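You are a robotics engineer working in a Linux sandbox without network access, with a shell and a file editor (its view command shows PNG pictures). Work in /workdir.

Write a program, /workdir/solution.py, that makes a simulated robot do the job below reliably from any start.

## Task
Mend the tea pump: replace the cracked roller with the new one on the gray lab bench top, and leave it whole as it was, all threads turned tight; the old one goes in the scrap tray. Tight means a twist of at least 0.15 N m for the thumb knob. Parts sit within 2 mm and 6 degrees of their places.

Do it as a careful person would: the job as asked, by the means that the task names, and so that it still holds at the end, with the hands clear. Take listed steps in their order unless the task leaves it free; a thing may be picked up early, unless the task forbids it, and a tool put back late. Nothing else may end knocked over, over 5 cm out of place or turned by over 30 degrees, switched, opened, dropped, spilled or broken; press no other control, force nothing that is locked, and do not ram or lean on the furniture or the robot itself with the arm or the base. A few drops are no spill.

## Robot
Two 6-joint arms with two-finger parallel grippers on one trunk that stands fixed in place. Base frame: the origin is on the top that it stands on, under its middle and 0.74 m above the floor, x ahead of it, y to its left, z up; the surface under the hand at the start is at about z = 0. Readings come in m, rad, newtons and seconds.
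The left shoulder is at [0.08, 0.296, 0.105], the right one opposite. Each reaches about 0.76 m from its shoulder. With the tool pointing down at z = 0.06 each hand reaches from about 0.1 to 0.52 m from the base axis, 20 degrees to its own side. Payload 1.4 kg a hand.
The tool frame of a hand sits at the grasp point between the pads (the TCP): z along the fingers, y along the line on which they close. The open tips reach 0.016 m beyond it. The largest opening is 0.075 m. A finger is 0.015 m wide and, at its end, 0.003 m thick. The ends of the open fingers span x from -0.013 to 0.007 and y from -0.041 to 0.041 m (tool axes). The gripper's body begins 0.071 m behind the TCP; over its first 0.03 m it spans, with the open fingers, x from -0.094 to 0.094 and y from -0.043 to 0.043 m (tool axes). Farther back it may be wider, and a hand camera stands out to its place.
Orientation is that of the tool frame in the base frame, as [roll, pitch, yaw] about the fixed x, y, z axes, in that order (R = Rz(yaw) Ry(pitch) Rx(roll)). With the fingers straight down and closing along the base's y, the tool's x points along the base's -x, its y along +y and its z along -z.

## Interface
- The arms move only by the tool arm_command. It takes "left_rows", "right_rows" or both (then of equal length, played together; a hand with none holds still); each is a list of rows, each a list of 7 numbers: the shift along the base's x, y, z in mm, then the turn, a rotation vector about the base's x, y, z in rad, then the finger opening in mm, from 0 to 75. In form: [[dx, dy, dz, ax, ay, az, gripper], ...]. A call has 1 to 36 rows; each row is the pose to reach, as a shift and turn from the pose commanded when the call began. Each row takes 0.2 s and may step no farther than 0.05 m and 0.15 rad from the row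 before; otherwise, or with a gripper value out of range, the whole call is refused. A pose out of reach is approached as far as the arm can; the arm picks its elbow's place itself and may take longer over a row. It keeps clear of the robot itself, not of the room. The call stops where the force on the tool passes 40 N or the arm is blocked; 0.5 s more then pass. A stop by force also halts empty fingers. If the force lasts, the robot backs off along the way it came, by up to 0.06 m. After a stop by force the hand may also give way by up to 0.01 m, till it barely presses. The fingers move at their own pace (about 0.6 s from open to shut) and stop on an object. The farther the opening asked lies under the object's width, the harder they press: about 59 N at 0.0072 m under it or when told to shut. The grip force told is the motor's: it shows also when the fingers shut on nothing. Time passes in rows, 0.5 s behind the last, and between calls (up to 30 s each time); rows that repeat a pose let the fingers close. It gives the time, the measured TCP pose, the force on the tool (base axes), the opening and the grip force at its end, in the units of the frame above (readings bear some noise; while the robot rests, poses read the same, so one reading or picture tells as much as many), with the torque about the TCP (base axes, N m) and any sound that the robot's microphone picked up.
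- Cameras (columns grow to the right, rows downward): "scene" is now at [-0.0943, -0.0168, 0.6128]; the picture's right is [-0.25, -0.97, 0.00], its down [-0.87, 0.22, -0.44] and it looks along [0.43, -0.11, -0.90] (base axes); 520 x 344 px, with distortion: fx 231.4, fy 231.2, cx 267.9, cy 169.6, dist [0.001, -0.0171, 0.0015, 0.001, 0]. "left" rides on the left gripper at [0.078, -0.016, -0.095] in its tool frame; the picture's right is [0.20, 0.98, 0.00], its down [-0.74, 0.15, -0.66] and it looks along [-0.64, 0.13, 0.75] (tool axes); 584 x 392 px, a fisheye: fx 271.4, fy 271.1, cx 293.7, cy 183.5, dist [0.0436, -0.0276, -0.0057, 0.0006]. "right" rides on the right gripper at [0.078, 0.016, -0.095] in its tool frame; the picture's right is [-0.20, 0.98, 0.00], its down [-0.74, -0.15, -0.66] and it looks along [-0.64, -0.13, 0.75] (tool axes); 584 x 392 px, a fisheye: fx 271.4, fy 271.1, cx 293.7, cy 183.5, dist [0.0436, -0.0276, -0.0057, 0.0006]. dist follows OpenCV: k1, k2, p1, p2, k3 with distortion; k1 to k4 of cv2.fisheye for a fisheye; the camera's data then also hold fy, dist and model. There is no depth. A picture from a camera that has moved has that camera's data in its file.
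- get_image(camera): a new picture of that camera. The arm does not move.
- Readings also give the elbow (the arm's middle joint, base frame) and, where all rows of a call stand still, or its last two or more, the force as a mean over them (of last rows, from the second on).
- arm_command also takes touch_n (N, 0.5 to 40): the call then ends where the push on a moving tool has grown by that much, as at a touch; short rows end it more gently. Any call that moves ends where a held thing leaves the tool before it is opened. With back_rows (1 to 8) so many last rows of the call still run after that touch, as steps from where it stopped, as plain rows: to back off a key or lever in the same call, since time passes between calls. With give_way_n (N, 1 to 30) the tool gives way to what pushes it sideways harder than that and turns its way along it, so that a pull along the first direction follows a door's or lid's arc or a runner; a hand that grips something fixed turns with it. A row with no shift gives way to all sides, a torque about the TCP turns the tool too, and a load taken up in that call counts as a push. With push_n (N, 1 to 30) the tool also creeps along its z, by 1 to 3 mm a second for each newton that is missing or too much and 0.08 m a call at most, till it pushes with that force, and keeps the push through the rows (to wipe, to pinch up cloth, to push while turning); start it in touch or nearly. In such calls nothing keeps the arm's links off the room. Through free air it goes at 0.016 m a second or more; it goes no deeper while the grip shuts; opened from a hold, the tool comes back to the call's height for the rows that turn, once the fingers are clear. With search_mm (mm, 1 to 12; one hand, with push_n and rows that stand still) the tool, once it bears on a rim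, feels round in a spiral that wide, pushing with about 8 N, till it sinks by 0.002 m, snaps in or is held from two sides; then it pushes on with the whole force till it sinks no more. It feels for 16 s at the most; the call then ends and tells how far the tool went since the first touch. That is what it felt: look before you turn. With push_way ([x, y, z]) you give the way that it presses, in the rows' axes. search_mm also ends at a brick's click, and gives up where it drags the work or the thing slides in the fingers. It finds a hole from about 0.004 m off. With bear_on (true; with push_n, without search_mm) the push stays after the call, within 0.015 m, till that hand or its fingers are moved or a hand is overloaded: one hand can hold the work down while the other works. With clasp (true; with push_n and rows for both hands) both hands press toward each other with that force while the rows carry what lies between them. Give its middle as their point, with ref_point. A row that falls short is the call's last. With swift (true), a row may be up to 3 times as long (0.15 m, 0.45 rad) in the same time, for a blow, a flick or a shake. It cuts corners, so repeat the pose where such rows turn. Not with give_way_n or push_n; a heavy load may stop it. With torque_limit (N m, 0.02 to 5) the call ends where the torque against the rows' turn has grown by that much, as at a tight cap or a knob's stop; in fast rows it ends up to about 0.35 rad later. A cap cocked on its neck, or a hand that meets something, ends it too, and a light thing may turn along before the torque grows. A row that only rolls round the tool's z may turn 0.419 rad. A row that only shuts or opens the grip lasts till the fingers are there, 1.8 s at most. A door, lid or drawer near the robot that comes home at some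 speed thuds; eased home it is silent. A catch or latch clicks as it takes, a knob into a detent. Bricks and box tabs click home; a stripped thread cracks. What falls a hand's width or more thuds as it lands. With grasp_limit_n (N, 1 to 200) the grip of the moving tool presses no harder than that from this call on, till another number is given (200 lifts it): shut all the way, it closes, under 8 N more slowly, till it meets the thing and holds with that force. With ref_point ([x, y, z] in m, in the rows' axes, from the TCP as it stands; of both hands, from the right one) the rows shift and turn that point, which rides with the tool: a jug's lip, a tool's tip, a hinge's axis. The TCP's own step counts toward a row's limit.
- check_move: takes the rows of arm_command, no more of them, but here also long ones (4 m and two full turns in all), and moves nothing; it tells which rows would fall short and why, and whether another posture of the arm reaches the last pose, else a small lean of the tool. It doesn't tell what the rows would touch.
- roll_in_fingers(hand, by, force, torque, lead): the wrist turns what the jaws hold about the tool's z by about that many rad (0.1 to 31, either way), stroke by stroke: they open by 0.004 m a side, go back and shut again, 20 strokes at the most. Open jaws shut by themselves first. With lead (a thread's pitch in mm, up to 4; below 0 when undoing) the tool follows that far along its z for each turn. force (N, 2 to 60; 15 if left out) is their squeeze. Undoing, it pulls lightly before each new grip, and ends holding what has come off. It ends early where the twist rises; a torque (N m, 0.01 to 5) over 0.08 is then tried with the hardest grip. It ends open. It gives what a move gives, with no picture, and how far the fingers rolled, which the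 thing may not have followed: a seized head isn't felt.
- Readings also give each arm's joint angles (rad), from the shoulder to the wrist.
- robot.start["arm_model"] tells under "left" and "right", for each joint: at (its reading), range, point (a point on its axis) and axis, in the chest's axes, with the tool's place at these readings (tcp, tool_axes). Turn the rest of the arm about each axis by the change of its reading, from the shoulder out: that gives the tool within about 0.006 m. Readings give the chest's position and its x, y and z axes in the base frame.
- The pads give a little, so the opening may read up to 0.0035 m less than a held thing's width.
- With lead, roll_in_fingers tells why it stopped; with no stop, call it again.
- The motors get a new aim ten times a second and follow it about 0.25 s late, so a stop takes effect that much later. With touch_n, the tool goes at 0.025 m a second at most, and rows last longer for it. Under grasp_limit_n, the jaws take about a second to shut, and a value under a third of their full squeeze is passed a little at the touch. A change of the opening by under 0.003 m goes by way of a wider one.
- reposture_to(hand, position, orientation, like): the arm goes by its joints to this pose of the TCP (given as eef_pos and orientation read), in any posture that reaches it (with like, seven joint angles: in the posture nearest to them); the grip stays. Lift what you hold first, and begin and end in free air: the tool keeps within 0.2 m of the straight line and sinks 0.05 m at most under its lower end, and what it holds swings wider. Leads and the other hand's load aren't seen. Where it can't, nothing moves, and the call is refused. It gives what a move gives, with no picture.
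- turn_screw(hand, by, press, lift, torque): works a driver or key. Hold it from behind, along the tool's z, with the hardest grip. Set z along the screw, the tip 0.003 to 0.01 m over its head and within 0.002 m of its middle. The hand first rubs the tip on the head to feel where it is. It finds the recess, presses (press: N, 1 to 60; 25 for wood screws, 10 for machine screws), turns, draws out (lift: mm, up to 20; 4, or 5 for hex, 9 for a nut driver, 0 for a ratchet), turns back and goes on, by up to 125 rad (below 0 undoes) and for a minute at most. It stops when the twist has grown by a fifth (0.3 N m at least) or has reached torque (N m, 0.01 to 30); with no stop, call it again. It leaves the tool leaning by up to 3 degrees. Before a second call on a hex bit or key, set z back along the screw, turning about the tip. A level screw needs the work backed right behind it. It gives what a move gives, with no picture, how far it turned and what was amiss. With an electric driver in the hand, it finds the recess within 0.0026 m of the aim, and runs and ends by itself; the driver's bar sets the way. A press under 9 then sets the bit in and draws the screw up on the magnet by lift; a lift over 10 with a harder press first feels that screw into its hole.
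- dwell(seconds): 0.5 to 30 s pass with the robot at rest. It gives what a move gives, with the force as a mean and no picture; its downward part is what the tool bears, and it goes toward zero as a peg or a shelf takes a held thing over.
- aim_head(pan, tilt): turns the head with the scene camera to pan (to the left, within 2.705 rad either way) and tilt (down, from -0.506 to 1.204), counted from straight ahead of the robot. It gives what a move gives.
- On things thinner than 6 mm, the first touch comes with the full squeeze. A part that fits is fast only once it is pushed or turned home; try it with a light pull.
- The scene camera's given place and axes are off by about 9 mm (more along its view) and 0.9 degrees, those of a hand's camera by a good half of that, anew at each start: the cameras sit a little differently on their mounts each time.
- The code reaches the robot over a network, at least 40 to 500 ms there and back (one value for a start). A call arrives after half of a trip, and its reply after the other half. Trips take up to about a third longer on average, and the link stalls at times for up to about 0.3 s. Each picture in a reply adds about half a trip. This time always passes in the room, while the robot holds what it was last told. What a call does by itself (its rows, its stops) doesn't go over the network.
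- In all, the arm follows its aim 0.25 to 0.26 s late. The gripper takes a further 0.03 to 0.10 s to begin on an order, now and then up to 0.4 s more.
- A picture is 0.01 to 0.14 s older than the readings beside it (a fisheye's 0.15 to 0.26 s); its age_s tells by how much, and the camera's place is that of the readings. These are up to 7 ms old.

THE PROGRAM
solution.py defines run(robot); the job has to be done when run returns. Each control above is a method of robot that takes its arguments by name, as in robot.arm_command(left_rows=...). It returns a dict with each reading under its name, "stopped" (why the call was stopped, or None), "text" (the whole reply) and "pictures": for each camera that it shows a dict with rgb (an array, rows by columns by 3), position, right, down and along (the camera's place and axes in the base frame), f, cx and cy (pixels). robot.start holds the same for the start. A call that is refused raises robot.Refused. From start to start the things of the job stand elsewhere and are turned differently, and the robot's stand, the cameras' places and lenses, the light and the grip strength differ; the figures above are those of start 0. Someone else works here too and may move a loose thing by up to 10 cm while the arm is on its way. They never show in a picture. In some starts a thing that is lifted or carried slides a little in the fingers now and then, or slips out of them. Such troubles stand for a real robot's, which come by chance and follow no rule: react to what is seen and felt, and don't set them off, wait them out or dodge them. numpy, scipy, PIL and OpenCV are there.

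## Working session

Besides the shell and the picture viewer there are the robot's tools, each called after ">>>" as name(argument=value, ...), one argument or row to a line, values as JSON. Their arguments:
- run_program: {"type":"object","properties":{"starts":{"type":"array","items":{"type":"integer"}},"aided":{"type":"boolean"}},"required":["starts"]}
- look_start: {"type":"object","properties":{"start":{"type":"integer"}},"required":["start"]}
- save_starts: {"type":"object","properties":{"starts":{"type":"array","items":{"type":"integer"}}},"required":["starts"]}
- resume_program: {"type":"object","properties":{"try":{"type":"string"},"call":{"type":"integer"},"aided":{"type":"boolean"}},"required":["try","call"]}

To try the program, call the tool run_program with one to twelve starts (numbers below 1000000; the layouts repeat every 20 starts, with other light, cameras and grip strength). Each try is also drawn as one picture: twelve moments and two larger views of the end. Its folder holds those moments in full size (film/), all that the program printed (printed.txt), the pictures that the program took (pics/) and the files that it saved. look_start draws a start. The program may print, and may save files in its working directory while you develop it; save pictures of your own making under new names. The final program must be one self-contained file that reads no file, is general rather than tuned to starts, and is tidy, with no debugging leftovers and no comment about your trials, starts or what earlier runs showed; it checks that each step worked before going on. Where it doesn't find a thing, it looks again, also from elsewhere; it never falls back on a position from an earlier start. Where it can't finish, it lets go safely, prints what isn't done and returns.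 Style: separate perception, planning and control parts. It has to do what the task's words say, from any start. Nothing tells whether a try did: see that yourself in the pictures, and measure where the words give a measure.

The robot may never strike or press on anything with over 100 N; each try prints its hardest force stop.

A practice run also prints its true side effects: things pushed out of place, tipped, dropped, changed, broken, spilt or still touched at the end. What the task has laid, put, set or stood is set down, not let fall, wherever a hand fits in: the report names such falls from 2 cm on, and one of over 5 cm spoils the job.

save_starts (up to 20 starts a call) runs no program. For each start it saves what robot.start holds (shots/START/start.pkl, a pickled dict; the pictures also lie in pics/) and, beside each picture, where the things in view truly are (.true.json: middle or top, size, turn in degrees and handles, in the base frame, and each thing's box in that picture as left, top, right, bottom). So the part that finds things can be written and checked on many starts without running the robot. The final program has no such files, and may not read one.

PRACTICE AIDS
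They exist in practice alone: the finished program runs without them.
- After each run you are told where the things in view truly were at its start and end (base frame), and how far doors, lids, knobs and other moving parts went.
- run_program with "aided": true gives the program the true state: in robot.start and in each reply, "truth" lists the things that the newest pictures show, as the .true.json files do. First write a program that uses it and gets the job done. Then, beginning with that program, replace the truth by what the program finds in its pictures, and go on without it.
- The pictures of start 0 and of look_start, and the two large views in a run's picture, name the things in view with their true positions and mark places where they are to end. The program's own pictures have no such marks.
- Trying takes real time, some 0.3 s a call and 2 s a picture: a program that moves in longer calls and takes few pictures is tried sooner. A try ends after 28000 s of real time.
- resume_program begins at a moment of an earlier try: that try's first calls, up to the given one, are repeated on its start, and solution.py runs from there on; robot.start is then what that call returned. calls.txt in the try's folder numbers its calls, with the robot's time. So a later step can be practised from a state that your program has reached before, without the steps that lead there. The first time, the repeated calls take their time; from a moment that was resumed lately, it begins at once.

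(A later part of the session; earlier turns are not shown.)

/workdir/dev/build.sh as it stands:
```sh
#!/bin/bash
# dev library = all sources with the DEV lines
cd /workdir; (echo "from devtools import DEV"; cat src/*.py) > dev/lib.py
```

```bash
cd /workdir && cat src/40_kinematics.py src/50_planning.py
```

```text
# ======================================================================================
# Perception: where a hand truly is
# ======================================================================================

JOINTS = [0, 1, 3, 4, 5, 6]


def tool_down(position, yaw):
    """A tool pose with the fingers straight down and the hand's camera looking toward the yaw."""
    return upright(*position, yaw) @ np.diag([-1.0, 1.0, -1.0, 1.0])


def pinching(point, yaw, lean=0.0):
    """The tool pose that has a point between the fingertips, leaning about the line on which they close."""
    return tool_down(point + 5 * abs(np.sin(lean)) * UP, yaw) @ make_pose(turn=(0, -lean, 0)) @ make_pose(-PINCH)


class ArmModel:
    """An arm's kinematics, with a Kalman filter for the errors of its readings.

    The errors are: a twist of the whole arm about the pump (6) and about its own foot (6), the
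    zeros of the joints (6), the sag of two wrist joints (2) and a twist of the tool (6).
    """

    PRIOR = spread(*[15, 12, 1, 0.1 * DEG, 0.1 * DEG, 2 * DEG], *[4] * 3, *[DEG] * 3, *[1.2 * DEG] * 3,
                   *[2.2 * DEG] * 3, 0.01 * DEG, 0.01 * DEG, *[0.5] * 3, *[0.25 * DEG] * 3)
    PLAY = spread(*[0.5] * 3, *[0.15 * DEG] * 3)

    def __init__(self, description, chest, base):
        self.zero = np.array(description["at"])[JOINTS]
        self.low, self.high = (np.array(description["range"])[JOINTS] + (0.006, -0.006)).T
        self.points = np.array(description["point"])[JOINTS] * 1000 + chest
        self.axes = unit(np.array(description["axis"], float)[JOINTS])
        self.tool_at_zero = make_pose(np.array(description["tcp"]) * 1000 + chest,
                                      turn_vector(np.array(description["tool_axes"]).T))
        self.base = base
        self.errors, self.covariance = np.zeros(len(self.PRIOR)), self.PRIOR

    def chain(self, joints):
        """The tool's pose in the base frame, and a point and the axis of each joint."""
        link, points, axes = np.eye(4), [], []
        for point, axis, angle in zip(self.points, self.axes, joints - self.zero):
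            step = make_pose(point, axis * angle)
            step[:3, 3] -= step[:3, :3] @ point
            link = link @ step
            points.append(link[:3, :3] @ point + link[:3, 3])
            axes.append(link[:3, :3] @ axis)
        return link @ self.tool_at_zero, np.array(points), np.array(axes)

    def read_pose(self, joints):
        return self.chain(joints)[0]

    def true_pose(self, joints, errors=None):
        errors = self.errors if errors is None else errors
        tool, points, axes = self.chain(joints)
        lever = apply(tool, (-40, 0, -100)) - points[3:5]
        angles = joints + errors[12:18]
        angles[3:5] += errors[18:20] * (lever[:, 0] * axes[3:5, 1] - lever[:, 1] * axes[3:5, 0])
        foot = twisted(make_pose(self.points[0]), errors[6:12]) @ make_pose(-self.points[0])
        return twisted(twisted(np.eye(4), errors[:6]) @ self.base @ foot @ self.read_pose(angles), errors[20:])

    def _approach(self, forward, frame, goal, joints, limited=True):
        """Newton steps toward a pose. At a joint's limit the place is kept and the tool leans."""
        weights = np.array([1.0] * 3 + [8.0] * 3)
        for _ in range(20):
            pose = forward(joints)
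            miss = np.r_[frame.T @ (goal[:3, 3] - pose[:3, 3]), frame.T @ turn_vector(goal[:3, :3] @ pose[:3, :3].T)]
            tool, points, axes = self.chain(joints)
            jacobian = np.c_[np.cross(axes, tool[:3, 3] - points), axes].T * weights[:, None]
            step = np.linalg.lstsq(jacobian, miss * weights, rcond=1e-6)[0]
            if limited:
                allowed = np.clip(joints + step, self.low, self.high) - joints
                free = np.abs(allowed - step) < 1e-9
                if not free.all():
                    step = np.where(free, 0, allowed)
                    step[free] = np.linalg.lstsq(jacobian[:, free], miss * weights - jacobian @ step, rcond=1e-6)[0]
                    step = np.clip(joints + step, self.low, self.high) - joints
            joints = joints + step / max(1, np.abs(step).max() / 0.4)
            if np.abs(step).max() < 1e-4:
                break
        return joints

    def joints_of_reading(self, pose, rough_joints):
        return self._approach(self.read_pose, np.eye(3), pose, rough_joints, limited=False)

    def trunk(self):
        """The pose of the robot's base, as far as this arm has learnt it."""
        return twisted(np.eye(4), self.errors[:6]) @ self.base

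    def foot(self):
        return apply(self.trunk(), self.points[0])

    def bearing(self, position):
        """The direction in which the arm reaches out to a place."""
        offset = np.asarray(position)[:2] - self.foot()[:2]
        return np.arctan2(offset[1], offset[0])

    def solve(self, goal):
        """Joint readings at which the tool truly is at the goal, or as near as it gets."""
        bearing = self.bearing(apply(goal, (-44, 0, -130)))
        swing, roll = bearing - yaw_of(self.base), wrap(yaw_of(goal) + np.pi - bearing)
        guess = np.array([swing * np.sign(self.axes[0, 2]), 0.3, 1.6, 1.24, np.pi / 2, roll * np.sign(self.axes[5, 2])])
        return self._approach(self.true_pose, self.base[:3, :3], goal, np.clip(guess, self.low, self.high))

    def leeway(self, goal):
        """How far the joints stay from their limits at a pose; negative if it is out of reach."""
        joints = self.solve(goal)
        miss = twist_between(goal, self.true_pose(joints))
        return np.minimum(joints - self.low, self.high - joints).min() - np.linalg.norm(miss * ([0.02] * 3 + [1] * 3))

    def _sensitivity(self, joints, errors):
        """How the world seems to move, seen from the hand, with each error."""
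        pose = self.true_pose(joints, errors)
        steps = np.sqrt(np.diag(self.PRIOR)) * 1e-3
        return np.array([twist_between(np.eye(4), pose @ inverse(self.true_pose(joints, errors + step)))
                         for step in np.diag(steps)]).T / steps

    def uncertainty(self, joints, play=1.0):
        sensitivity = self._sensitivity(joints, self.errors)
        at_tool = sensitivity[:, -6:]
        return sensitivity @ self.covariance @ sensitivity.T + play ** 2 * at_tool @ self.PLAY @ at_tool.T

    def learn(self, joints, tool, noise):
        """Takes in a sighting of the tool's true pose."""
        errors = self.errors
        for _ in range(3):
            sensitivity = self._sensitivity(joints, errors)
            at_tool = sensitivity[:, -6:]
            total = sensitivity @ self.covariance @ sensitivity.T + at_tool @ self.PLAY @ at_tool.T + noise
            gain = self.covariance @ sensitivity.T @ np.linalg.inv(total)
            surprise = twist_between(np.eye(4), self.true_pose(joints, errors) @ inverse(tool))
            errors = self.errors + gain @ (surprise + sensitivity @ (errors - self.errors))
        self.errors, self.covariance = errors, self.covariance - gain @ total @ gain.T


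# ======================================================================================
# Planning: which hand, how it is turned, and where parts are laid down
# ======================================================================================

YAW_STEP = 15 * DEG
YAWS = YAW_STEP * np.arange(24)
LEANS = DEG * np.array([0, 8, 16, 24])
STROKE = 120 * DEG
CLEAR_HEIGHT = 142.0  # whatever is above this passes over the pump


@dataclass
class Grasp:
    hand: object
    yaw: float  # of the tool, from the part's own x
    lean: float

    def tool(self, part):
        return pinching(apply(part.pose, part.pinch * UP), yaw_of(part.pose) + self.yaw, self.lean)


def fitting_poses(part, pose):
    """All poses in which a part looks the same as in this one."""
    return [pose @ upright(0, 0, 0, yaw) for yaw in YAWS[::max(1, round(part.period / YAW_STEP))]]


def lift_needed(part):
    """How far a part goes straight up before it may swing."""
    return part.tips[0] + 6 - part.pose[2, 3] if part.on_pump() else 35.0


class Planner:
    def __init__(self, workplace, hands):
        self.workplace, self.hands = workplace, hands

    def strain(self, hand, tool, part, moved):
        """How awkward a tool pose at a part is; infinite where it is out of reach or in collision."""
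        leeway = min(hand.model.leeway(tool), hand.model.leeway(raised(tool, lift_needed(part))))
        if leeway < -0.005:
            return np.inf
        skin = hand_skin(part.gape)
        points = apply(tool, skin)
        obstacles = [*self.workplace.bodies(moved), MAST.at(hand.model.trunk())]
        obstacles += [RESTING_HAND.at(other.rest_pose()) for other in self.hands if other is not hand]
        if self.workplace.in_tray(part.pose):
            obstacles.remove(self.workplace.tray)
        gaps = np.min([body.clearance(points) for body in obstacles], axis=0) - 0.1 * (TIP_REACH - skin[:, 2]).clip(0, 90)
        if gaps.min() < 0.3:
            return np.inf
        buried = self.workplace.look_up(self.workplace.clutter, points) + 25 - np.maximum(points[:, 2], 25)
        twist = wrap(yaw_of(tool) + np.pi - hand.model.bearing(tool[:3, 3]))
        return (2 * ramp(leeway, 0.1, 0) + 5 * ramp(gaps, 10, 0).mean() + 0.04 * buried.clip(0, 150).max()
                + 0.15 * twist ** 2)

    def _strains(self, hand, lean, part, moved):
        """The strain of gripping a part at each yaw; on a thread, the worst over a whole stroke."""
        across = np.abs(np.cos(YAWS)) < 0.01 if isinstance(part.solids[0], Box) else np.ones(len(YAWS), bool)
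        strains = np.array([self.strain(hand, Grasp(hand, yaw, lean).tool(part), part, moved) if allowed else np.inf
                            for yaw, allowed in zip(YAWS, across)])
        if part.threaded and part.on_pump():
            strains = ndimage.maximum_filter1d(strains, round(STROKE / YAW_STEP) + 1, mode="wrap")
        return strains

    def grasp(self, part, goal=None):
        """The easiest grasp of a part with which it can also be put at the goal, or None."""
        best, least = None, np.inf
        for lean, hand in itertools.product(LEANS, self.hands):
            cost = 6 * lean + 0.3 * hand.resting
            if cost >= least:
                continue
            costs = cost + self._strains(hand, lean, part, part)
            if goal is not None and costs.min() < least:
                there = self._strains(hand, lean, part.at(goal), part)
                costs += there.reshape(len(fitting_poses(part, goal)), -1).min(0).take(range(len(YAWS)), mode="wrap")
            if costs.min() < least:
                best, least = Grasp(hand, YAWS[costs.argmin()], lean), costs.min()
        DEV.say('plan', part.name, best and (best.hand.side, round(best.yaw / DEG), round(best.lean / DEG)), least)  #DEV
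        return best

    def release(self, hand, options):
        """Of (cost, pose) options for the part in a hand, the easiest pose, or None."""
        best, least = None, np.inf
        for cost, pose in options:
            if cost >= least:
                break
            cost += self.strain(hand, pose @ inverse(hand.hold), hand.load.at(pose), hand.load)
            if cost < least:
                best, least = pose, cost
        DEV.say('release', None if best is None else DEV.tw(np.eye(4), best), least)  #DEV
        return best

    def parking(self, hand):
        """A pose on the bare bench for the part in a hand, with room for the fingers all round."""
        part, room = hand.load, self.workplace.room(hand.load)
        spots = self.workplace.cells[::4, ::4].reshape(-1, 3)
        reach = np.linalg.norm(spots[:, :2] - hand.model.foot()[:2], axis=1)
        spots, reach = spots[np.abs(reach - 310) < 130], reach[np.abs(reach - 310) < 130]
        footprint = level_grid((0, 0), 90, 7.0).reshape(-1, 3)
        footprint = footprint[part.solids[0].beside(footprint) < 12]
        options = []
        for yaw in YAWS[::2]:
            spare = self.workplace.look_up(room, spots[:, None] + apply(upright(0, 0, 0, yaw), footprint)).min(1)
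            costs = np.linalg.norm(spots, axis=1) / 60 + 1.5 * ramp(spare, 30, 8) + 2 * ramp(np.abs(reach - 300), 50, 140)
            options += [(cost, upright(*spot, yaw)) for cost, spot in zip(costs[spare > 8], spots[spare > 8])]
        return self.release(hand, sorted(options, key=lambda option: option[0])[:400])
```

```bash
cd /workdir && cat src/60_hand.py
```

```text
# ======================================================================================
# Control: one hand
# ======================================================================================

MAX_ROWS = 36
SHUT, WIDE_OPEN = 0.0, 75.0
FIRM_GRIP = 45.0
FRESH_HOLD = spread(1.2, 0.4, 0.7, 0.5 * DEG, DEG, 1.5 * DEG)
SLID_HOLD = spread(4.0, 0.5, 3.0, 0.7 * DEG, 7 * DEG, 4 * DEG)


class Mishap(Exception):
    """Something went otherwise than planned; another attempt may mend it."""


class Link:
    """The robot and its newest readings."""

    def __init__(self, robot):
        self.robot, self.readings = robot, dict(robot.start)

    def call(self, control, **arguments):
        try:
            reply = getattr(self.robot, control)(**arguments)
        except self.robot.Refused as refusal:
            raise Mishap(f"{control} was refused: {refusal}") from refusal
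        self.readings.update(reply)
        return reply

    def view(self, camera):
        return View(self.call("get_image", camera=camera)["pictures"][camera])


def between(start, goal, step, turn_step=0.11):
    """Poses along the straight way to the goal, the start left out."""
    shift, turn = goal[:3, 3] - start[:3, 3], turn_vector(start[:3, :3].T @ goal[:3, :3])
    count = int(max(1, np.ceil(np.linalg.norm(shift) / step), np.ceil(np.linalg.norm(turn) / turn_step)))
    return [shifted(start @ make_pose(turn=share * turn), share * shift) for share in np.linspace(0, 1, count + 1)[1:]]


class Hand:
    """Moves one hand in true world poses, and keeps track of its calibration and of what it holds."""

    def __init__(self, link, side, workplace, base):
        self.link, self.side, self.workplace = link, side, workplace
        start = link.robot.start
        self.model = ArmModel(start["arm_model"][side], np.array(start["chest position"]) * 1000, base)
        self.aim = self.reading = self._told_pose()
        self.mount = self.given_mount = inverse(self.reading) @ View(start["pictures"][side]).pose
        self.correction = np.eye(4)
        self.grip, self.resting = self.opening(), False
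        self.load = self.hold = self.expected_hold = None

    def value(self, name):
        return np.array(self.link.readings[f"{self.side}_{name}"], float)

    def _told_pose(self):
        return make_pose(self.value("eef_pos") * 1000, Rotation.from_euler("xyz", self.value("orientation")).as_rotvec())

    def opening(self):
        return min(1000 * float(self.value("gripper_width")), WIDE_OPEN)

    def _joints(self, reading):
        return self.model.joints_of_reading(reading, self.value("joint angles")[JOINTS])

    def pose(self):
        """Where the tool truly is."""
        return self.model.true_pose(self._joints(self.reading)) @ self.correction

    def aimed_pose(self):
        return self.model.true_pose(self._joints(self.aim)) @ self.correction

    def rest_pose(self):
        return self.model.base @ tool_down((*(self.model.points[0, :2] + (190, 0)), 185), 0.0)

    # Looking

    def calibrate_camera(self):
        """Finds how the camera sits on the hand from the outline of the open fingers."""
        view = self.link.view(self.side)
        view.pose = self.given_mount
        fit = fit_outline(view, Body(finger_outline(self.opening()), np.eye(4)), spread(5, 4, 6, *[0.35 * DEG] * 3),
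                          reaches=(40, 20, 12, 6, 4, 4))
        DEV.say('fingers', self.side, fit.support, DEV.tw(np.eye(4), fit.pose))  #DEV
        if fit.support > 0.7:
            self.mount = inverse(fit.pose) @ self.given_mount
        return fit.support > 0.7

    def look(self, pressing=False):
        """Takes a picture, places it in the world by the pump, and checks how the load sits."""
        view = self.link.view(self.side)
        self.reading = view.pose @ inverse(self.given_mount)
        joints = self._joints(self.reading)
        tool = self.model.true_pose(joints)
        view.pose = tool @ self.mount
        view.hide_hand(tool, self.opening())
        load = [self.load.at(tool @ self.hold)] if self.load else []
        fit = sight_pump(view.without(load, 5), self.model.uncertainty(joints, 2.0 if pressing else 1.0),
                         self.workplace.bodies(PUMP, self.load))
        self.anchored = fit.matched >= 60 and fit.support > 0.65
        if self.anchored:
            tool = inverse(fit.pose) @ tool
            view.pose = tool @ self.mount
            if not pressing:
                self.model.learn(joints, tool, 4 * fit.covariance)
        self.correction = inverse(self.model.true_pose(joints)) @ tool
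        DEV.say('look', self.side, fit.matched, fit.traced, 'innov', DEV.tw(fit.pose @ tool, tool), 'at', tool[:3, 3])  #DEV
        if self.load:
            self._check_hold(view, tool)
        return view

    def _check_hold(self, view, tool):
        expected, others = self.load.at(tool @ self.expected_hold), self.workplace.bodies(self.load)
        from_pinch = make_pose(-PINCH) @ self.expected_hold
        fit = fit_outline(view, expected, carried(FRESH_HOLD, from_pinch), others, (9, 4, 3), tool @ self.hold)
        if fit.support < 0.75:
            wider = fit_outline(view, expected, carried(SLID_HOLD, from_pinch), others, (24, 10, 4, 3))
            DEV.say('   wider', fit.support, wider.support, DEV.tw(expected.pose, wider.pose))  #DEV
            if wider.support > max(0.6, fit.support + 0.12):
                fit, self.expected_hold = wider, inverse(tool) @ wider.pose
        if fit.support > 0.5:
            self.hold = inverse(tool) @ fit.pose
        self.load.pose = tool @ self.hold
        DEV.say('   hold', fit.matched, fit.traced, DEV.tw(self.expected_hold, self.hold), DEV.tw(np.eye(4), self.load.pose), DEV.true(self.load))  #DEV

    # Moving

    def _send(self, rows, **options):
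        self.grip = rows[-1][6]
        rows = [[float(value) for value in row] for row in rows]
        stopped = self.link.call("arm_command", **{f"{self.side}_rows": rows}, **options)["stopped"]
        self.reading = self._told_pose()
        if stopped:
            self.aim = self.reading
        if self.load:
            part = self.load
            part.pose = self.pose() @ self.hold
            if not self.grips(part):
                self.load = None
                raise Mishap(f"the {part.name} left the fingers")
        return stopped

    def play(self, poses, grips=None, touching=False, **options):
        """Runs the tool through true poses, one a row. Tells why the call was stopped, if it was.

        In free air the rows count from the reading, which makes up for sag and friction. In touch
        they count from the last aim, so that no push builds up.
        """
        grips = [self.grip] * len(poses) if grips is None else grips
        aims = [self.model.read_pose(self.model.solve(pose @ inverse(self.correction))) for pose in poses]
        origin, self.resting = self.aim if touching else self.reading, False
        steps = [(aim, grip) for start, end, grip in zip([origin] + aims, aims, grips) for aim in between(start, end, 48, 0.148)]
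        for first in range(0, len(steps), MAX_ROWS):
            batch = steps[first:first + MAX_ROWS]
            rows = [[*(aim[:3, 3] - origin[:3, 3]), *turn_vector(aim[:3, :3] @ origin[:3, :3].T), grip] for aim, grip in batch]
            self.aim = origin = batch[-1][0]
            stopped = self._send(rows, **options)
            if stopped:
                return stopped
        return None

    def move(self, *goals, step=30.0, grip=None, touching=False):
        """Moves in straight lines through the goals, by at most step mm a row, and comes to rest."""
        poses = [self.aimed_pose() if touching else self.pose()]
        for goal in goals:
            poses += between(poses[-1], goal, step)
        poses = poses[1:] + poses[-1:] * 3
        stopped = self.play(poses, None if grip is None else [grip] * len(poses), touching)
        if stopped:
            raise Mishap(f"the {self.side} hand was stopped: {stopped}")

    def settle(self, goal, tolerance):
        """Nudges the tool till it is over the goal."""
        for _ in range(4):
            miss = apply(self.pose(), PINCH) - apply(goal, PINCH)
            if np.linalg.norm(miss * (1, 1, 0.6)) < tolerance:
                break
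            self.move(goal)
        DEV.say('settled', apply(self.pose(), PINCH) - apply(goal, PINCH))  #DEV

    def over(self, tool):
        """The pose above a tool pose in which the hand and its load pass over the pump."""
        lowest = apply(tool @ self.hold, self.load.solids[0].corners()) if self.load else apply(tool, [TIP_REACH * UP])
        return raised(tool, max(0.0, CLEAR_HEIGHT - lowest[:, 2].min()))

    def travel(self, goal, grip=None):
        """Goes up, across and down to a pose, turning the way that the wrist allows."""
        start, end = self.over(self.pose()), self.over(goal)
        twists = [wrap(yaw_of(pose) + np.pi - self.model.bearing(pose[:3, 3])) for pose in (start, end)]
        turn = twists[1] - twists[0] + wrap(self.model.bearing(end[:3, 3]) - self.model.bearing(start[:3, 3]))
        middle = upright(*(start[:3, 3] + end[:3, 3]) / 2, turn / 2) @ shifted(start, -start[:3, 3])
        self.move(start, middle, end, goal, grip=grip)

    def rest(self):
        if not self.resting:
            self.travel(self.rest_pose())
            self.resting = True

    # Gripping

    def set_grip(self, opening, **options):
        self._send([[0] * 6 + [opening]] * 2, **options)

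    def grips(self, part):
        return -4.5 < self.opening() - part.width < 2

    def take_hold(self, part, grasp):
        """Shuts the fingers on a part. They centre it and square it up."""
        self.set_grip(SHUT, grasp_limit_n=FIRM_GRIP)
        if not self.grips(part):
            raise Mishap(f"the fingers shut to {self.opening():.1f} mm instead of on the {part.name}")
        offset = twist_between(self.pose(), grasp.tool(part))[:3] * (1, 0, 1)
        self.hold = self.expected_hold = shifted(inverse(grasp.tool(part)) @ part.pose, offset)
        self.load = part
        DEV.say('took', part.name, self.opening(), offset)  #DEV

    def let_go(self):
        """Takes the push off, opens and draws the fingers up clear of the part."""
        part = self.load
        self.move(self.pose(), touching=True)
        self.load = None
        self.set_grip(part.gape)
        self.move(raised(self.pose(), part.height + 14), step=8)
```

```bash
cd /workdir && cat src/70_job.py
```

```text
# ======================================================================================
# Control: the skills
# ======================================================================================

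ATTEMPTS = 5
LIGHT_GRIP = 12.0


class Mechanic:
    """Finds, takes, lays down, fits and screws the parts, and checks each of these."""

    def __init__(self, robot):
        self.link, self.workplace = Link(robot), Workplace()
        self.hands = []
        self.planner = Planner(self.workplace, self.hands)
        self.scene_base = None

    # Getting ready

    def survey(self):
        """Finds the pump, calibrates both hands on it and maps the bench."""
        self.scene_base = self._locate_base()
        self.hands[:] = [Hand(self.link, side, self.workplace, self.scene_base) for side in ("left", "right")]
        views = [self.scene_view()]
        for hand in self.hands:
            hand.move(hand.rest_pose(), grip=WIDE_OPEN)
            hand.resting = True
        for hand in self.hands:
            self._calibrate(hand)
            views.append(self.scene_view())
            hand.rest()
        views.append(self.scene_view())
        for body in (self.workplace.tray, self.workplace.new_roller):
            body.pose = next(iter(self._glimpses(views[-1], body)), None)
        for view in views:
            self.workplace.map_bench(view)

    def _locate_base(self):
        for pan, tilt in ((None, None), (0.0, 1.05), (0.4, 0.95), (-0.4, 0.95)):
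            if pan is not None:
                self.link.call("aim_head", pan=pan, tilt=tilt)
            base = find_pump(self.link.view("scene"), self.workplace.bodies())
            if base is not None:
                return base
        raise Mishap("the pump is not in sight")

    def _calibrate(self, hand):
        for yaw in (0.9, -0.9, 0.0):
            if hand.calibrate_camera():
                break
            hand.move(hand.rest_pose() @ upright(0, 0, 0, yaw))
        else:
            raise Mishap(f"the {hand.side} camera does not show the fingers")
        sightings = 0
        for twist, height in ((0.0, 195), (-0.9, 175), (0.9, 165), (0.4, 190), (-0.4, 190)):
            hand.travel(self.vantage(hand, PUMP.pose, twist, height))
            hand.look()
            sightings += hand.anchored
            if sightings == 3:
                return
        raise Mishap(f"the {hand.side} camera does not show the pump")

    def scene_view(self):
        return self.link.view("scene").moved(self.scene_base)

    def use(self, hand):
        """Gets the other hand out of this one's way."""
        for other in self.hands:
            if other is not hand:
                other.rest()
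        return hand

    def nearest_hand(self, pose):
        return self.use(min(self.hands, key=lambda hand: apart(pose, make_pose(hand.model.foot())) + 60 * hand.resting))

    # Finding

    @staticmethod
    def vantage(hand, pose, twist=0.0, height=170.0):
        """A pose high up from which a hand's camera overlooks a place."""
        foot, bearing = hand.model.foot(), hand.model.bearing(pose[:3, 3])
        reach = np.clip(apart(pose, make_pose(foot)), 190, 350)
        return tool_down((*(foot + reach * heading(bearing))[:2], height), bearing + twist)

    def _glimpses(self, view, body):
        return likely_poses(view.without(self.workplace.bodies(body), 0), body, (0, 0, 0), 420, 3)

    def spot(self, hand, body, radius):
        """Looks for a thing on the bench round its last place. Tells how far from that it is."""
        view, others = hand.look(), self.workplace.bodies(body, hand.load)
        view = view.without([hand.load] if hand.load else [])
        last = upright(*body.pose[:2, 3], 0, yaw_of(body.pose))
        pose = confirm(view, body.at(last), others)
        if pose is None:
            pose = find(view, body, last[:3, 3], radius, others)
        if pose is None:
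            raise Mishap(f"the {body.name} is not where it was")
        body.pose = upright(*pose[:3, 3], yaw_of(last) + (wrap(yaw_of(pose) - yaw_of(last), body.period) if body.period else 0))
        return apart(last, body.pose) + 50 * abs(wrap(yaw_of(body.pose) - yaw_of(last)))

    def cracked_roller(self):
        """The roller on the pump that is brown."""
        hand, rollers = self.nearest_hand(PUMP.pose), self.workplace.rollers
        for twist in (0.0, 0.8, -0.8):
            hand.travel(self.vantage(hand, PUMP.pose, twist, 160), WIDE_OPEN)
            view = hand.look()
            shares = [brownness(view, roller, self.workplace.bodies(roller)) for roller in rollers]
            DEV.say('brown', shares)  #DEV
            brown = [roller for roller, share in zip(rollers, shares) if share is not None and share > 0.5]
            if len(brown) == 1:
                brown[0].solids, brown[0].name = CRACKED.solids, CRACKED.name
                return brown[0]
        raise Mishap("no roller looks cracked")

    # Taking and laying down

    def reach_round(self, part, goal=None):
        """Brings open fingers round a part. Gives the grasp."""
        for _ in range(ATTEMPTS):
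            grasp = self.planner.grasp(part, goal)
            if grasp is None:
                raise Mishap(f"no hand gets at the {part.name}")
            hand = self.use(grasp.hand)
            above = part.height - part.pinch + 10
            if part.on_pump():
                hand.travel(raised(grasp.tool(part), max(above, BRIDGE_SEAT + 8 - part.pose[2, 3])), part.gape)
                hand.look()
            else:
                hand.travel(raised(grasp.tool(part), 60), part.gape)
                if self.spot(hand, part, 130) > 15:
                    continue
            hand.move(raised(grasp.tool(part), above), step=12)
            if part.on_pump():
                hand.look()
            elif self.spot(hand, part, 130) > 15:
                continue
            hand.settle(raised(grasp.tool(part), above), 2.0)
            hand.move(grasp.tool(part), step=4)
            if not part.on_pump() and self.spot(hand, part, 130) > 4:
                continue
            hand.settle(grasp.tool(part), 0.9)
            return grasp
        raise Mishap(f"the {part.name} keeps moving")

    def take(self, part, goal=None):
        """Takes a part off the pump or the bench. Gives the hand that holds it."""
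        grasp = self.reach_round(part, goal)
        hand = grasp.hand
        if part.threaded and part.on_pump():
            grasp = self.unscrew(part, grasp)
        hand.take_hold(part, grasp)
        hand.move(raised(part.pose @ inverse(hand.hold), lift_needed(part)), step=5, touching=True)
        hand.look()
        return hand

    def set_down(self, hand, pose):
        """Lowers the part in a hand till the surface bears it, and lets go."""
        part = hand.load
        hand.move(raised(pose, 8) @ inverse(hand.hold), step=10)
        hand.look()
        for depth in (3.0, 6.0, 9.0):
            hand.move(raised(pose, -depth) @ inverse(hand.hold), step=2.5, touching=depth > 3)
            DEV.say('down', depth, part.pose[:3, 3], hand.value('contact_force'))  #DEV
            if part.pose[2, 3] > pose[2, 3] - depth + 2:
                break
        hand.let_go()
        part.pose = upright(*part.pose[:2, 3], pose[2, 3], yaw_of(part.pose))
        seen = confirm(hand.look(), part, self.workplace.bodies(part, self.workplace.tray))
        if seen is None:
            raise Mishap(f"the {part.name} does not stand where it was set down")
        part.pose = seen

    def park(self, hand):
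        pose = self.planner.parking(hand)
        if pose is None:
            raise Mishap(f"there is no room for the {hand.load.name}")
        hand.travel(raised(pose, 50) @ inverse(hand.hold))
        hand.look()
        self.set_down(hand, pose)

    def remove(self, part):
        self.park(self.take(part))

    def scrap(self, part):
        tray = self.workplace.tray
        hand = self.take(part, upright(*tray.pose[:2, 3], TRAY_FLOOR))
        for _ in range(ATTEMPTS):
            pose = self.bring(hand, upright(*tray.pose[:2, 3], TRAY_FLOOR), 50)
            if self.spot(hand, tray, 130) < 10:
                break
        self.set_down(hand, upright(*tray.pose[:2, 3], TRAY_FLOOR, yaw_of(pose)))

    def bring(self, hand, goal, height):
        """Carries the part in a hand to some height over a goal. Gives the pose in which it will go there."""
        pose = self.planner.release(hand, [(0.0, pose) for pose in fitting_poses(hand.load, goal)])
        if pose is None:
            raise Mishap(f"the {hand.load.name} cannot be brought to its place as it is held")
        hand.travel(raised(pose, height) @ inverse(hand.hold))
        return pose

    # Fitting

    def fit(self, part):
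        hand = self.take(part, part.seat)
        seat = self.bring(hand, part.seat, max(part.tips[0], SHAFT_TIP) + 10 - part.seat[2, 3])
        hand.look()
        for tip in part.tips:
            self.thread_over(hand, raised(seat, tip - seat[2, 3]))
        if part.threaded:
            self.screw_down(hand)
        else:
            self.press_home(hand, seat)
        hand.let_go()
        self.check_seated(hand, part, seat)

    def thread_over(self, hand, on_tip):
        """Gets the part in a hand over a tip: by sight, and by feeling round where it stops on it."""
        part = hand.load
        for _ in range(ATTEMPTS):
            hand.move(raised(on_tip, 3) @ inverse(hand.hold), step=4)
            hand.look()
            hand.settle(raised(on_tip, 2.5) @ inverse(hand.hold), 0.5)
            pressed = raised(on_tip, -5) @ inverse(hand.hold)
            hand.move(pressed, step=1.5)
            DEV.say('thread', DEV.tw(on_tip, part.pose), part.pose[:3, 3], hand.value('contact_force'))  #DEV
            if part.pose[2, 3] < on_tip[2, 3] - 2.5:
                return
            hand.look(pressing=True)
            spiral = [shifted(pressed, (1 + angle / 6) * heading(angle)) for angle in np.arange(30) * 30 * DEG]
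            hand.move(*spiral, pressed, step=5, touching=True)
            DEV.say('spiral', DEV.tw(on_tip, part.pose), part.pose[:3, 3], hand.value('contact_force'))  #DEV
            if part.pose[2, 3] < on_tip[2, 3] - 2.5:
                return
            hand.move(raised(on_tip, 6) @ inverse(hand.hold), step=4, touching=True)
        raise Mishap(f"the {part.name} does not go on")

    def press_home(self, hand, seat):
        part = hand.load
        for depth in (4.0, 8.0, 12.0, 17.0):
            hand.move(raised(seat, -depth) @ inverse(hand.hold), step=2.5, touching=True)
            DEV.say('press', depth, DEV.tw(seat, part.pose), hand.value('contact_force'))  #DEV
            hand.look(pressing=True)
            if part.pose[2, 3] < seat[2, 3] + 0.5 and part.name != "shaft collar":
                return

    def check_seated(self, hand, part, seat):
        part.pose = seat
        seen = confirm(hand.look(), part, self.workplace.bodies(part), spread(0.4, 0.4, 2, DEG, DEG, 2 * DEG))
        if seen is None or abs(seen[2, 3] - seat[2, 3]) > 1.2:
            raise Mishap(f"the {part.name} does not sit in its place")

    # Threads

    @staticmethod
    def arc(knob, grasp, start, end, rise=0.0):
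        """Tool poses that turn a knob between two angles from the grasp's yaw."""
        shares = np.linspace(0, 1, int(abs(end - start) / 0.135) + 2)
        return [raised(replace(grasp, yaw=grasp.yaw + start + share * (end - start)).tool(knob), share * rise) for share in shares]

    def unscrew(self, knob, grasp):
        """Turns a knob stroke by stroke till it follows a light pull. Gives the grasp in which it is then held."""
        hand, angle, half = grasp.hand, 0.0, STROKE / 2
        rise = THREAD_PITCH * STROKE / (2 * np.pi)
        for _ in range(int(2 * THREAD_LENGTH / rise)):
            back = self.arc(knob, grasp, angle, -half)
            hand.play(back[:1] + back + back[-1:], [hand.grip] + [knob.gape] * (len(back) + 1), touching=True)
            forth, angle = self.arc(knob, grasp, -half, half, rise), half
            hand.play(forth[:1] + forth + [raised(forth[-1], 7)] * 2, [knob.gape] + [SHUT] * (len(forth) + 2), grasp_limit_n=FIRM_GRIP)
            DEV.say('stroke', hand.opening(), DEV.tw(forth[-1], hand.pose()), hand.value('contact_force'))  #DEV
            if not hand.grips(knob):
                raise Mishap("the fingers missed the thumb knob")
            knob.pose = raised(knob.pose, min(rise, KNOB_SEAT + THREAD_LENGTH - knob.pose[2, 3]))
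            lifted = hand.pose()[2, 3] - forth[-1][2, 3]
            if lifted > 4.5:
                knob.pose = raised(knob.pose, lifted)
                return replace(grasp, yaw=grasp.yaw + half)
        raise Mishap("the thumb knob does not come off")

    def screw_down(self, hand):
        raise Mishap("stop here")
```

```bash
cd /workdir && bash dev/build.sh && python3 -c "
import sys; sys.path.insert(0,'dev'); import lib; print('ok')" && cat dev/rl.py dev/mont.py dev/truth.py && cat dev/fake.py
```

```text
ok
from lib import *
from devtools import tile
import pickle
def load(run,call,pose=None):
    r=pickle.load(open(f'/workdir/runs/{run}/raw/{call:04d}.pkl','rb'))
    v=View(list(r['pictures'].values())[0]); v.truth=r.get('truth')
    if pose is not None: v.pose=pose
    return v
def zoom(v,centre,half=32,z=6,marks=(),gamma=0.7):
    c=v.project(np.array(centre,float)).round().astype(int)
    pad=cv2.copyMakeBorder(v.rgb,200,200,200,200,cv2.BORDER_CONSTANT)
    im=pad[c[1]-half+200:c[1]+half+200,c[0]-half+200:c[0]+half+200]
    im=cv2.resize((255*(im/255)**gamma).astype(np.uint8),None,fx=z,fy=z,interpolation=cv2.INTER_CUBIC)
    for pts,col in marks:
        for u in v.project(np.array(pts,float)):
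            p=((u+0.5-(c-half))*z-0.5).round().astype(int); cv2.circle(im,tuple(map(int,p)),1,col,-1)
    return im
def ring(c,r,z,n=16): a=np.linspace(0,2*np.pi,n,endpoint=False); return np.c_[c[0]+r*np.cos(a),c[1]+r*np.sin(a),np.full(n,z)]
def moves(run):
    out={}
    with open(f'/workdir/runs/{run}/raw/moves.pkl','rb') as f:
        while True:
            try: c,n,k,r=pickle.load(f); out[c]=(n,k,r)
            except EOFError: return out
def rd(r,side): return make_pose(np.array(r[side+'_eef_pos'])*1000,Rotation.from_euler('xyz',r[side+'_orientation']).as_rotvec())
import sys
from PIL import Image, ImageDraw
def mont(files,out,cols=3,scale=1.0,crop=None):
    ims=[]
    for f in files:
        im=Image.open(f).convert('RGB')
        if crop: im=im.crop(crop)
        im=im.resize((int(im.width*scale),int(im.height*scale)),Image.LANCZOS)
        ImageDraw.Draw(im).text((4,4),f.split('/')[-1],fill=(255,0,255)); ims.append(im)
    w=max(i.width for i in ims);h=max(i.height for i in ims)
    W=Image.new('RGB',(w*cols,h*((len(ims)+cols-1)//cols)))
    for k,i in enumerate(ims): W.paste(i,((k%cols)*w,(k//cols)*h))
    W.save(out)
if __name__=='__main__':
    a=sys.argv[1:]; crop=None
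    if a[0].count(',')==3: crop=tuple(map(int,a.pop(0).split(',')))
    mont(a[3:],a[0],int(a[1]),float(a[2]),crop)
import pickle,json,numpy as np
def things(n):
    T={}
    for c in ('scene','left','right'):
        for t in json.load(open(f'/workdir/shots/{n}/pics/000_{c}.true.json'))['things']:
            t=dict(t); t.setdefault('centre',t.get('top')); T.setdefault(t['name'],t)
    return T
def start(n): return pickle.load(open(f'/workdir/shots/{n}/start.pkl','rb'))
"""Offline dry run of the planner on the saved starts."""
from lib import *
from truth import *
import time,sys
class R:
    Refused=Exception
for n in map(int,sys.argv[1:]):
    r=R(); r.start=start(n); m=Mechanic(r); w=m.workplace; DEV.quiet=True
    v=View(r.start['pictures']['scene']); b=find_pump(v,w.bodies()); v=v.moved(b)
    m.hands[:]=[Hand(m.link,s,w,b) for s in('left','right')]
    for body in (w.tray,w.new_roller): body.pose=m._glimpses(v,body)[0]
    w.map_bench(v); t=time.time(); out=[]
    def go(p,goal):
        g=m.planner.grasp(p,goal)
        if g is None: out.append(p.name+' NONE'); return
        h=g.hand
        for o in m.hands: o.resting=o is not h
        h.load=p; h.hold=inverse(g.tool(p))@p.pose
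        q=m.planner.parking(h) if goal is None else m.planner.release(h,[(0,x) for x in fitting_poses(p,goal)])
        out.append(f"{p.name.split()[-1][:3]}:{h.side[0]}{round(wrap(g.yaw+yaw_of(p.pose))/DEG)}/{round(g.lean/DEG)}"+(' NOREL' if q is None else f"({q[0,3]:.0f},{q[1,3]:.0f})" if goal is None else ''))
        if q is not None: p.pose=q
        h.load=None
    for p in [*w.knobs,w.bridge,w.collar,w.disc]: go(p,None)
    go(w.rollers[0],upright(*w.tray.pose[:2,3],4)); w.new_roller.seat=w.rollers[0].seat
    for p in [w.new_roller,w.disc,w.collar,w.bridge,*w.knobs]: go(p,p.seat)
    print(n,round(time.time()-t),' '.join(out),flush=True)
```

>>> run_program(
  starts=[0],
  aided=true,
)

```text
start 0: the program ran to its end; ended at 584 s after 195 calls; force stops 0; side effects: none; picture: runs/008_start0/film.png
truly, at the start (base frame, m): roller middle [0.278, 0.053, 0.012], turned 44.0 degrees; rotor disc middle [0.285, -0.075, 0.093], turned -90.0 degrees; bearing bridge middle [0.285, -0.075, 0.112], turned -90.0 degrees; thumb knob middle [0.285, -0.019, 0.123], turned -90.0 degrees; thumb knob middle [0.285, -0.131, 0.123], turned -90.0 degrees; cracked roller middle [0.266, -0.075, 0.077], turned -90.0 degrees; scrap tray top [0.22, -0.221, 0.004], turned -118.0 degrees; sample cup middle [0.435, -0.383, 0.049], turned -90.0 degrees; cup lid middle [0.33, -0.377, 0.007], turned -90.0 degrees; sample cup middle [0.435, -0.458, 0.049], turned -90.0 degrees; leaflet middle [0.478, 0.043, 0.133], turned -91.0 degrees; cup lid middle [0.243, -0.377, 0.007], turned -90.0 degrees; scrap tray middle [0.22, -0.221, 0.013], turned -118.0 degrees; sample cup middle [0.435, -0.533, 0.049], turned -90.0 degrees; sample cup middle [0.435, -0.608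, 0.049], turned -90.0 degrees; tasting board middle [0.285, -0.595, 0.016], turned -90.0 degrees
truly, at the end (base frame, m): roller middle [0.278, 0.053, 0.012], turned 44.0 degrees; roller middle [0.294, -0.092, 0.077], turned -90.0 degrees; roller middle [0.294, -0.059, 0.077], turned -90.0 degrees; rotor disc middle [0.14, -0.106, 0.004], turned -120.0 degrees; bearing bridge middle [0.414, -0.235, 0.004], turned -180.0 degrees; shaft collar middle [0.11, -0.042, 0.005], turned 0.0 degrees; thumb knob middle [0.173, -0.043, 0.007], turned -4.0 degrees; thumb knob middle [0.173, 0.019, 0.007], turned 7.0 degrees; cracked roller middle [0.266, -0.075, 0.077], turned -90.0 degrees; scrap tray top [0.22, -0.221, 0.004], turned -118.0 degrees; scrap tray middle [0.22, -0.221, 0.013], turned -118.0 degrees; leaflet middle [0.478, 0.043, 0.133], turned -91.0 degrees; cup lid middle [0.243, -0.377, 0.007], turned -90.0 degrees; cup lid middle [0.33, -0.377, 0.007], turned -90.0 degrees; sample cup middle [0.435, -0.383, 0.049], turned -90.0 degrees; sample cup middle [0.435, -0.458, 0.049], turned -90.0 degrees
look right 93 129 innov [-0.42  0.43 -0.11 -0.02 -0.07 -0.02] at [-175.02   32.58   25.7 ]
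[167]    hold 30 36 [ 0.13 -0.06 -0.13  0.01 -0.09  0.01] [-174.91   32.19    8.27   -0.21    0.01   90.06] TRUE [-174.   32.   14.] 0.0 0
[168] down 3.0 [-176.1    32.81   -0.84] [ 0.5 -0.3  2.7]
[172] look right 106 148 innov [-0.4   0.38 -0.12 -0.06 -0.09 -0.  ] at [-176.62   32.89   37.27]
[172] confirm shaft collar 58 65 [-175.72   33.02   -0.55    0.01   -0.02   90.26] TRUE [-175.   33.    5.] 0.0 0
[172] cpu 2.52
[172] ===== remove4 541.3
[172] plan rotor disc ('right', 90, 0) 0.16
[174] look right 187 195 innov [-0.07  0.1   0.1  -0.02 -0.01 -0.02] at [ -2.16  -1.33 135.54]
[176] look right 171 185 innov [-0.16  0.26  0.09 -0.03 -0.05 -0.02] at [  0.17   1.66 120.08]
[176] settled [0.17 1.72 1.58]
[177] settled [-0.47  0.3  -0.37]
[178] took rotor disc 52.2 [ 0.18 -0.   -0.87]
[180] look right 164 176 innov [-0.15 -0.11  0.11  0.   -0.03 -0.03] at [  0.4    1.29 134.97]
[180]    hold 109 111 [ 0.2  -1.15 -0.66 -0.71 -0.02 -0.05] [  0.52  -0.09 118.39  -0.86   0.25  -0.03] TRUE [  0.   0. 122.] -90.0 0
[180] release [-144.  -32.    0.    0.    0.  -30.] 3.94
[182] look right 132 155 innov [-0.13 -0.32 -0.3  -0.01 -0.13 -0.04] at [-141.8   -32.01   68.43]
[182]    hold 119 120 [ 0.25 -0.99 -0.67 -0.42  0.02  0.01] [-142.12  -32.92   51.81    0.42    0.17  -30.04] TRUE [-142.  -33.   56.] -120.0 1
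[184] look right 98 123 innov [ 0.06 -0.34 -0.11  0.01 -0.04 -0.05] at [-143.11  -31.76   25.47]
[184]    hold 117 120 [ 0.22 -0.96 -0.77 -0.42 -0.03 -0.07] [-143.36  -32.76    8.77    0.01   -0.29  -30.04] TRUE [-144.  -33.   13.] -120.0 1
[185] down 3.0 [-144.86  -31.52   -0.23] [-0.1 -0.2  3.7]
[189] look right 97 127 innov [-0.2   0.03  0.24 -0.13 -0.05 -0.05] at [-145.3   -30.85   34.9 ]
[189] confirm rotor disc 133 147 [-144.67  -30.92   -1.43   -0.04    0.05  -30.07] TRUE [-145.  -31.    4.] -120.0 0
[189] cpu 2.39
[189] ===== cracked 570.0
[191] look right 238 254 innov [-0.25  0.6  -0.06 -0.03 -0.07 -0.07] at [ -0.94   1.78 162.11]
[191] brown [np.float32(0.017362906), np.float32(0.0), np.float32(0.0)]
[193] look right 220 233 innov [ 0.4  -0.32  0.17  0.01  0.02  0.08] at [  1.45  -0.63 158.73]
[193] brown [np.float32(0.012397848), np.float32(0.0), np.float32(0.0)]
[195] look right 252 258 innov [ 0.17  0.4  -0.12 -0.04 -0.01 -0.1 ] at [ -0.9    1.02 160.78]
[195] brown [np.float32(0.01720405), np.float32(0.0), np.float32(0.0)]
MISHAP no roller looks cracked
```

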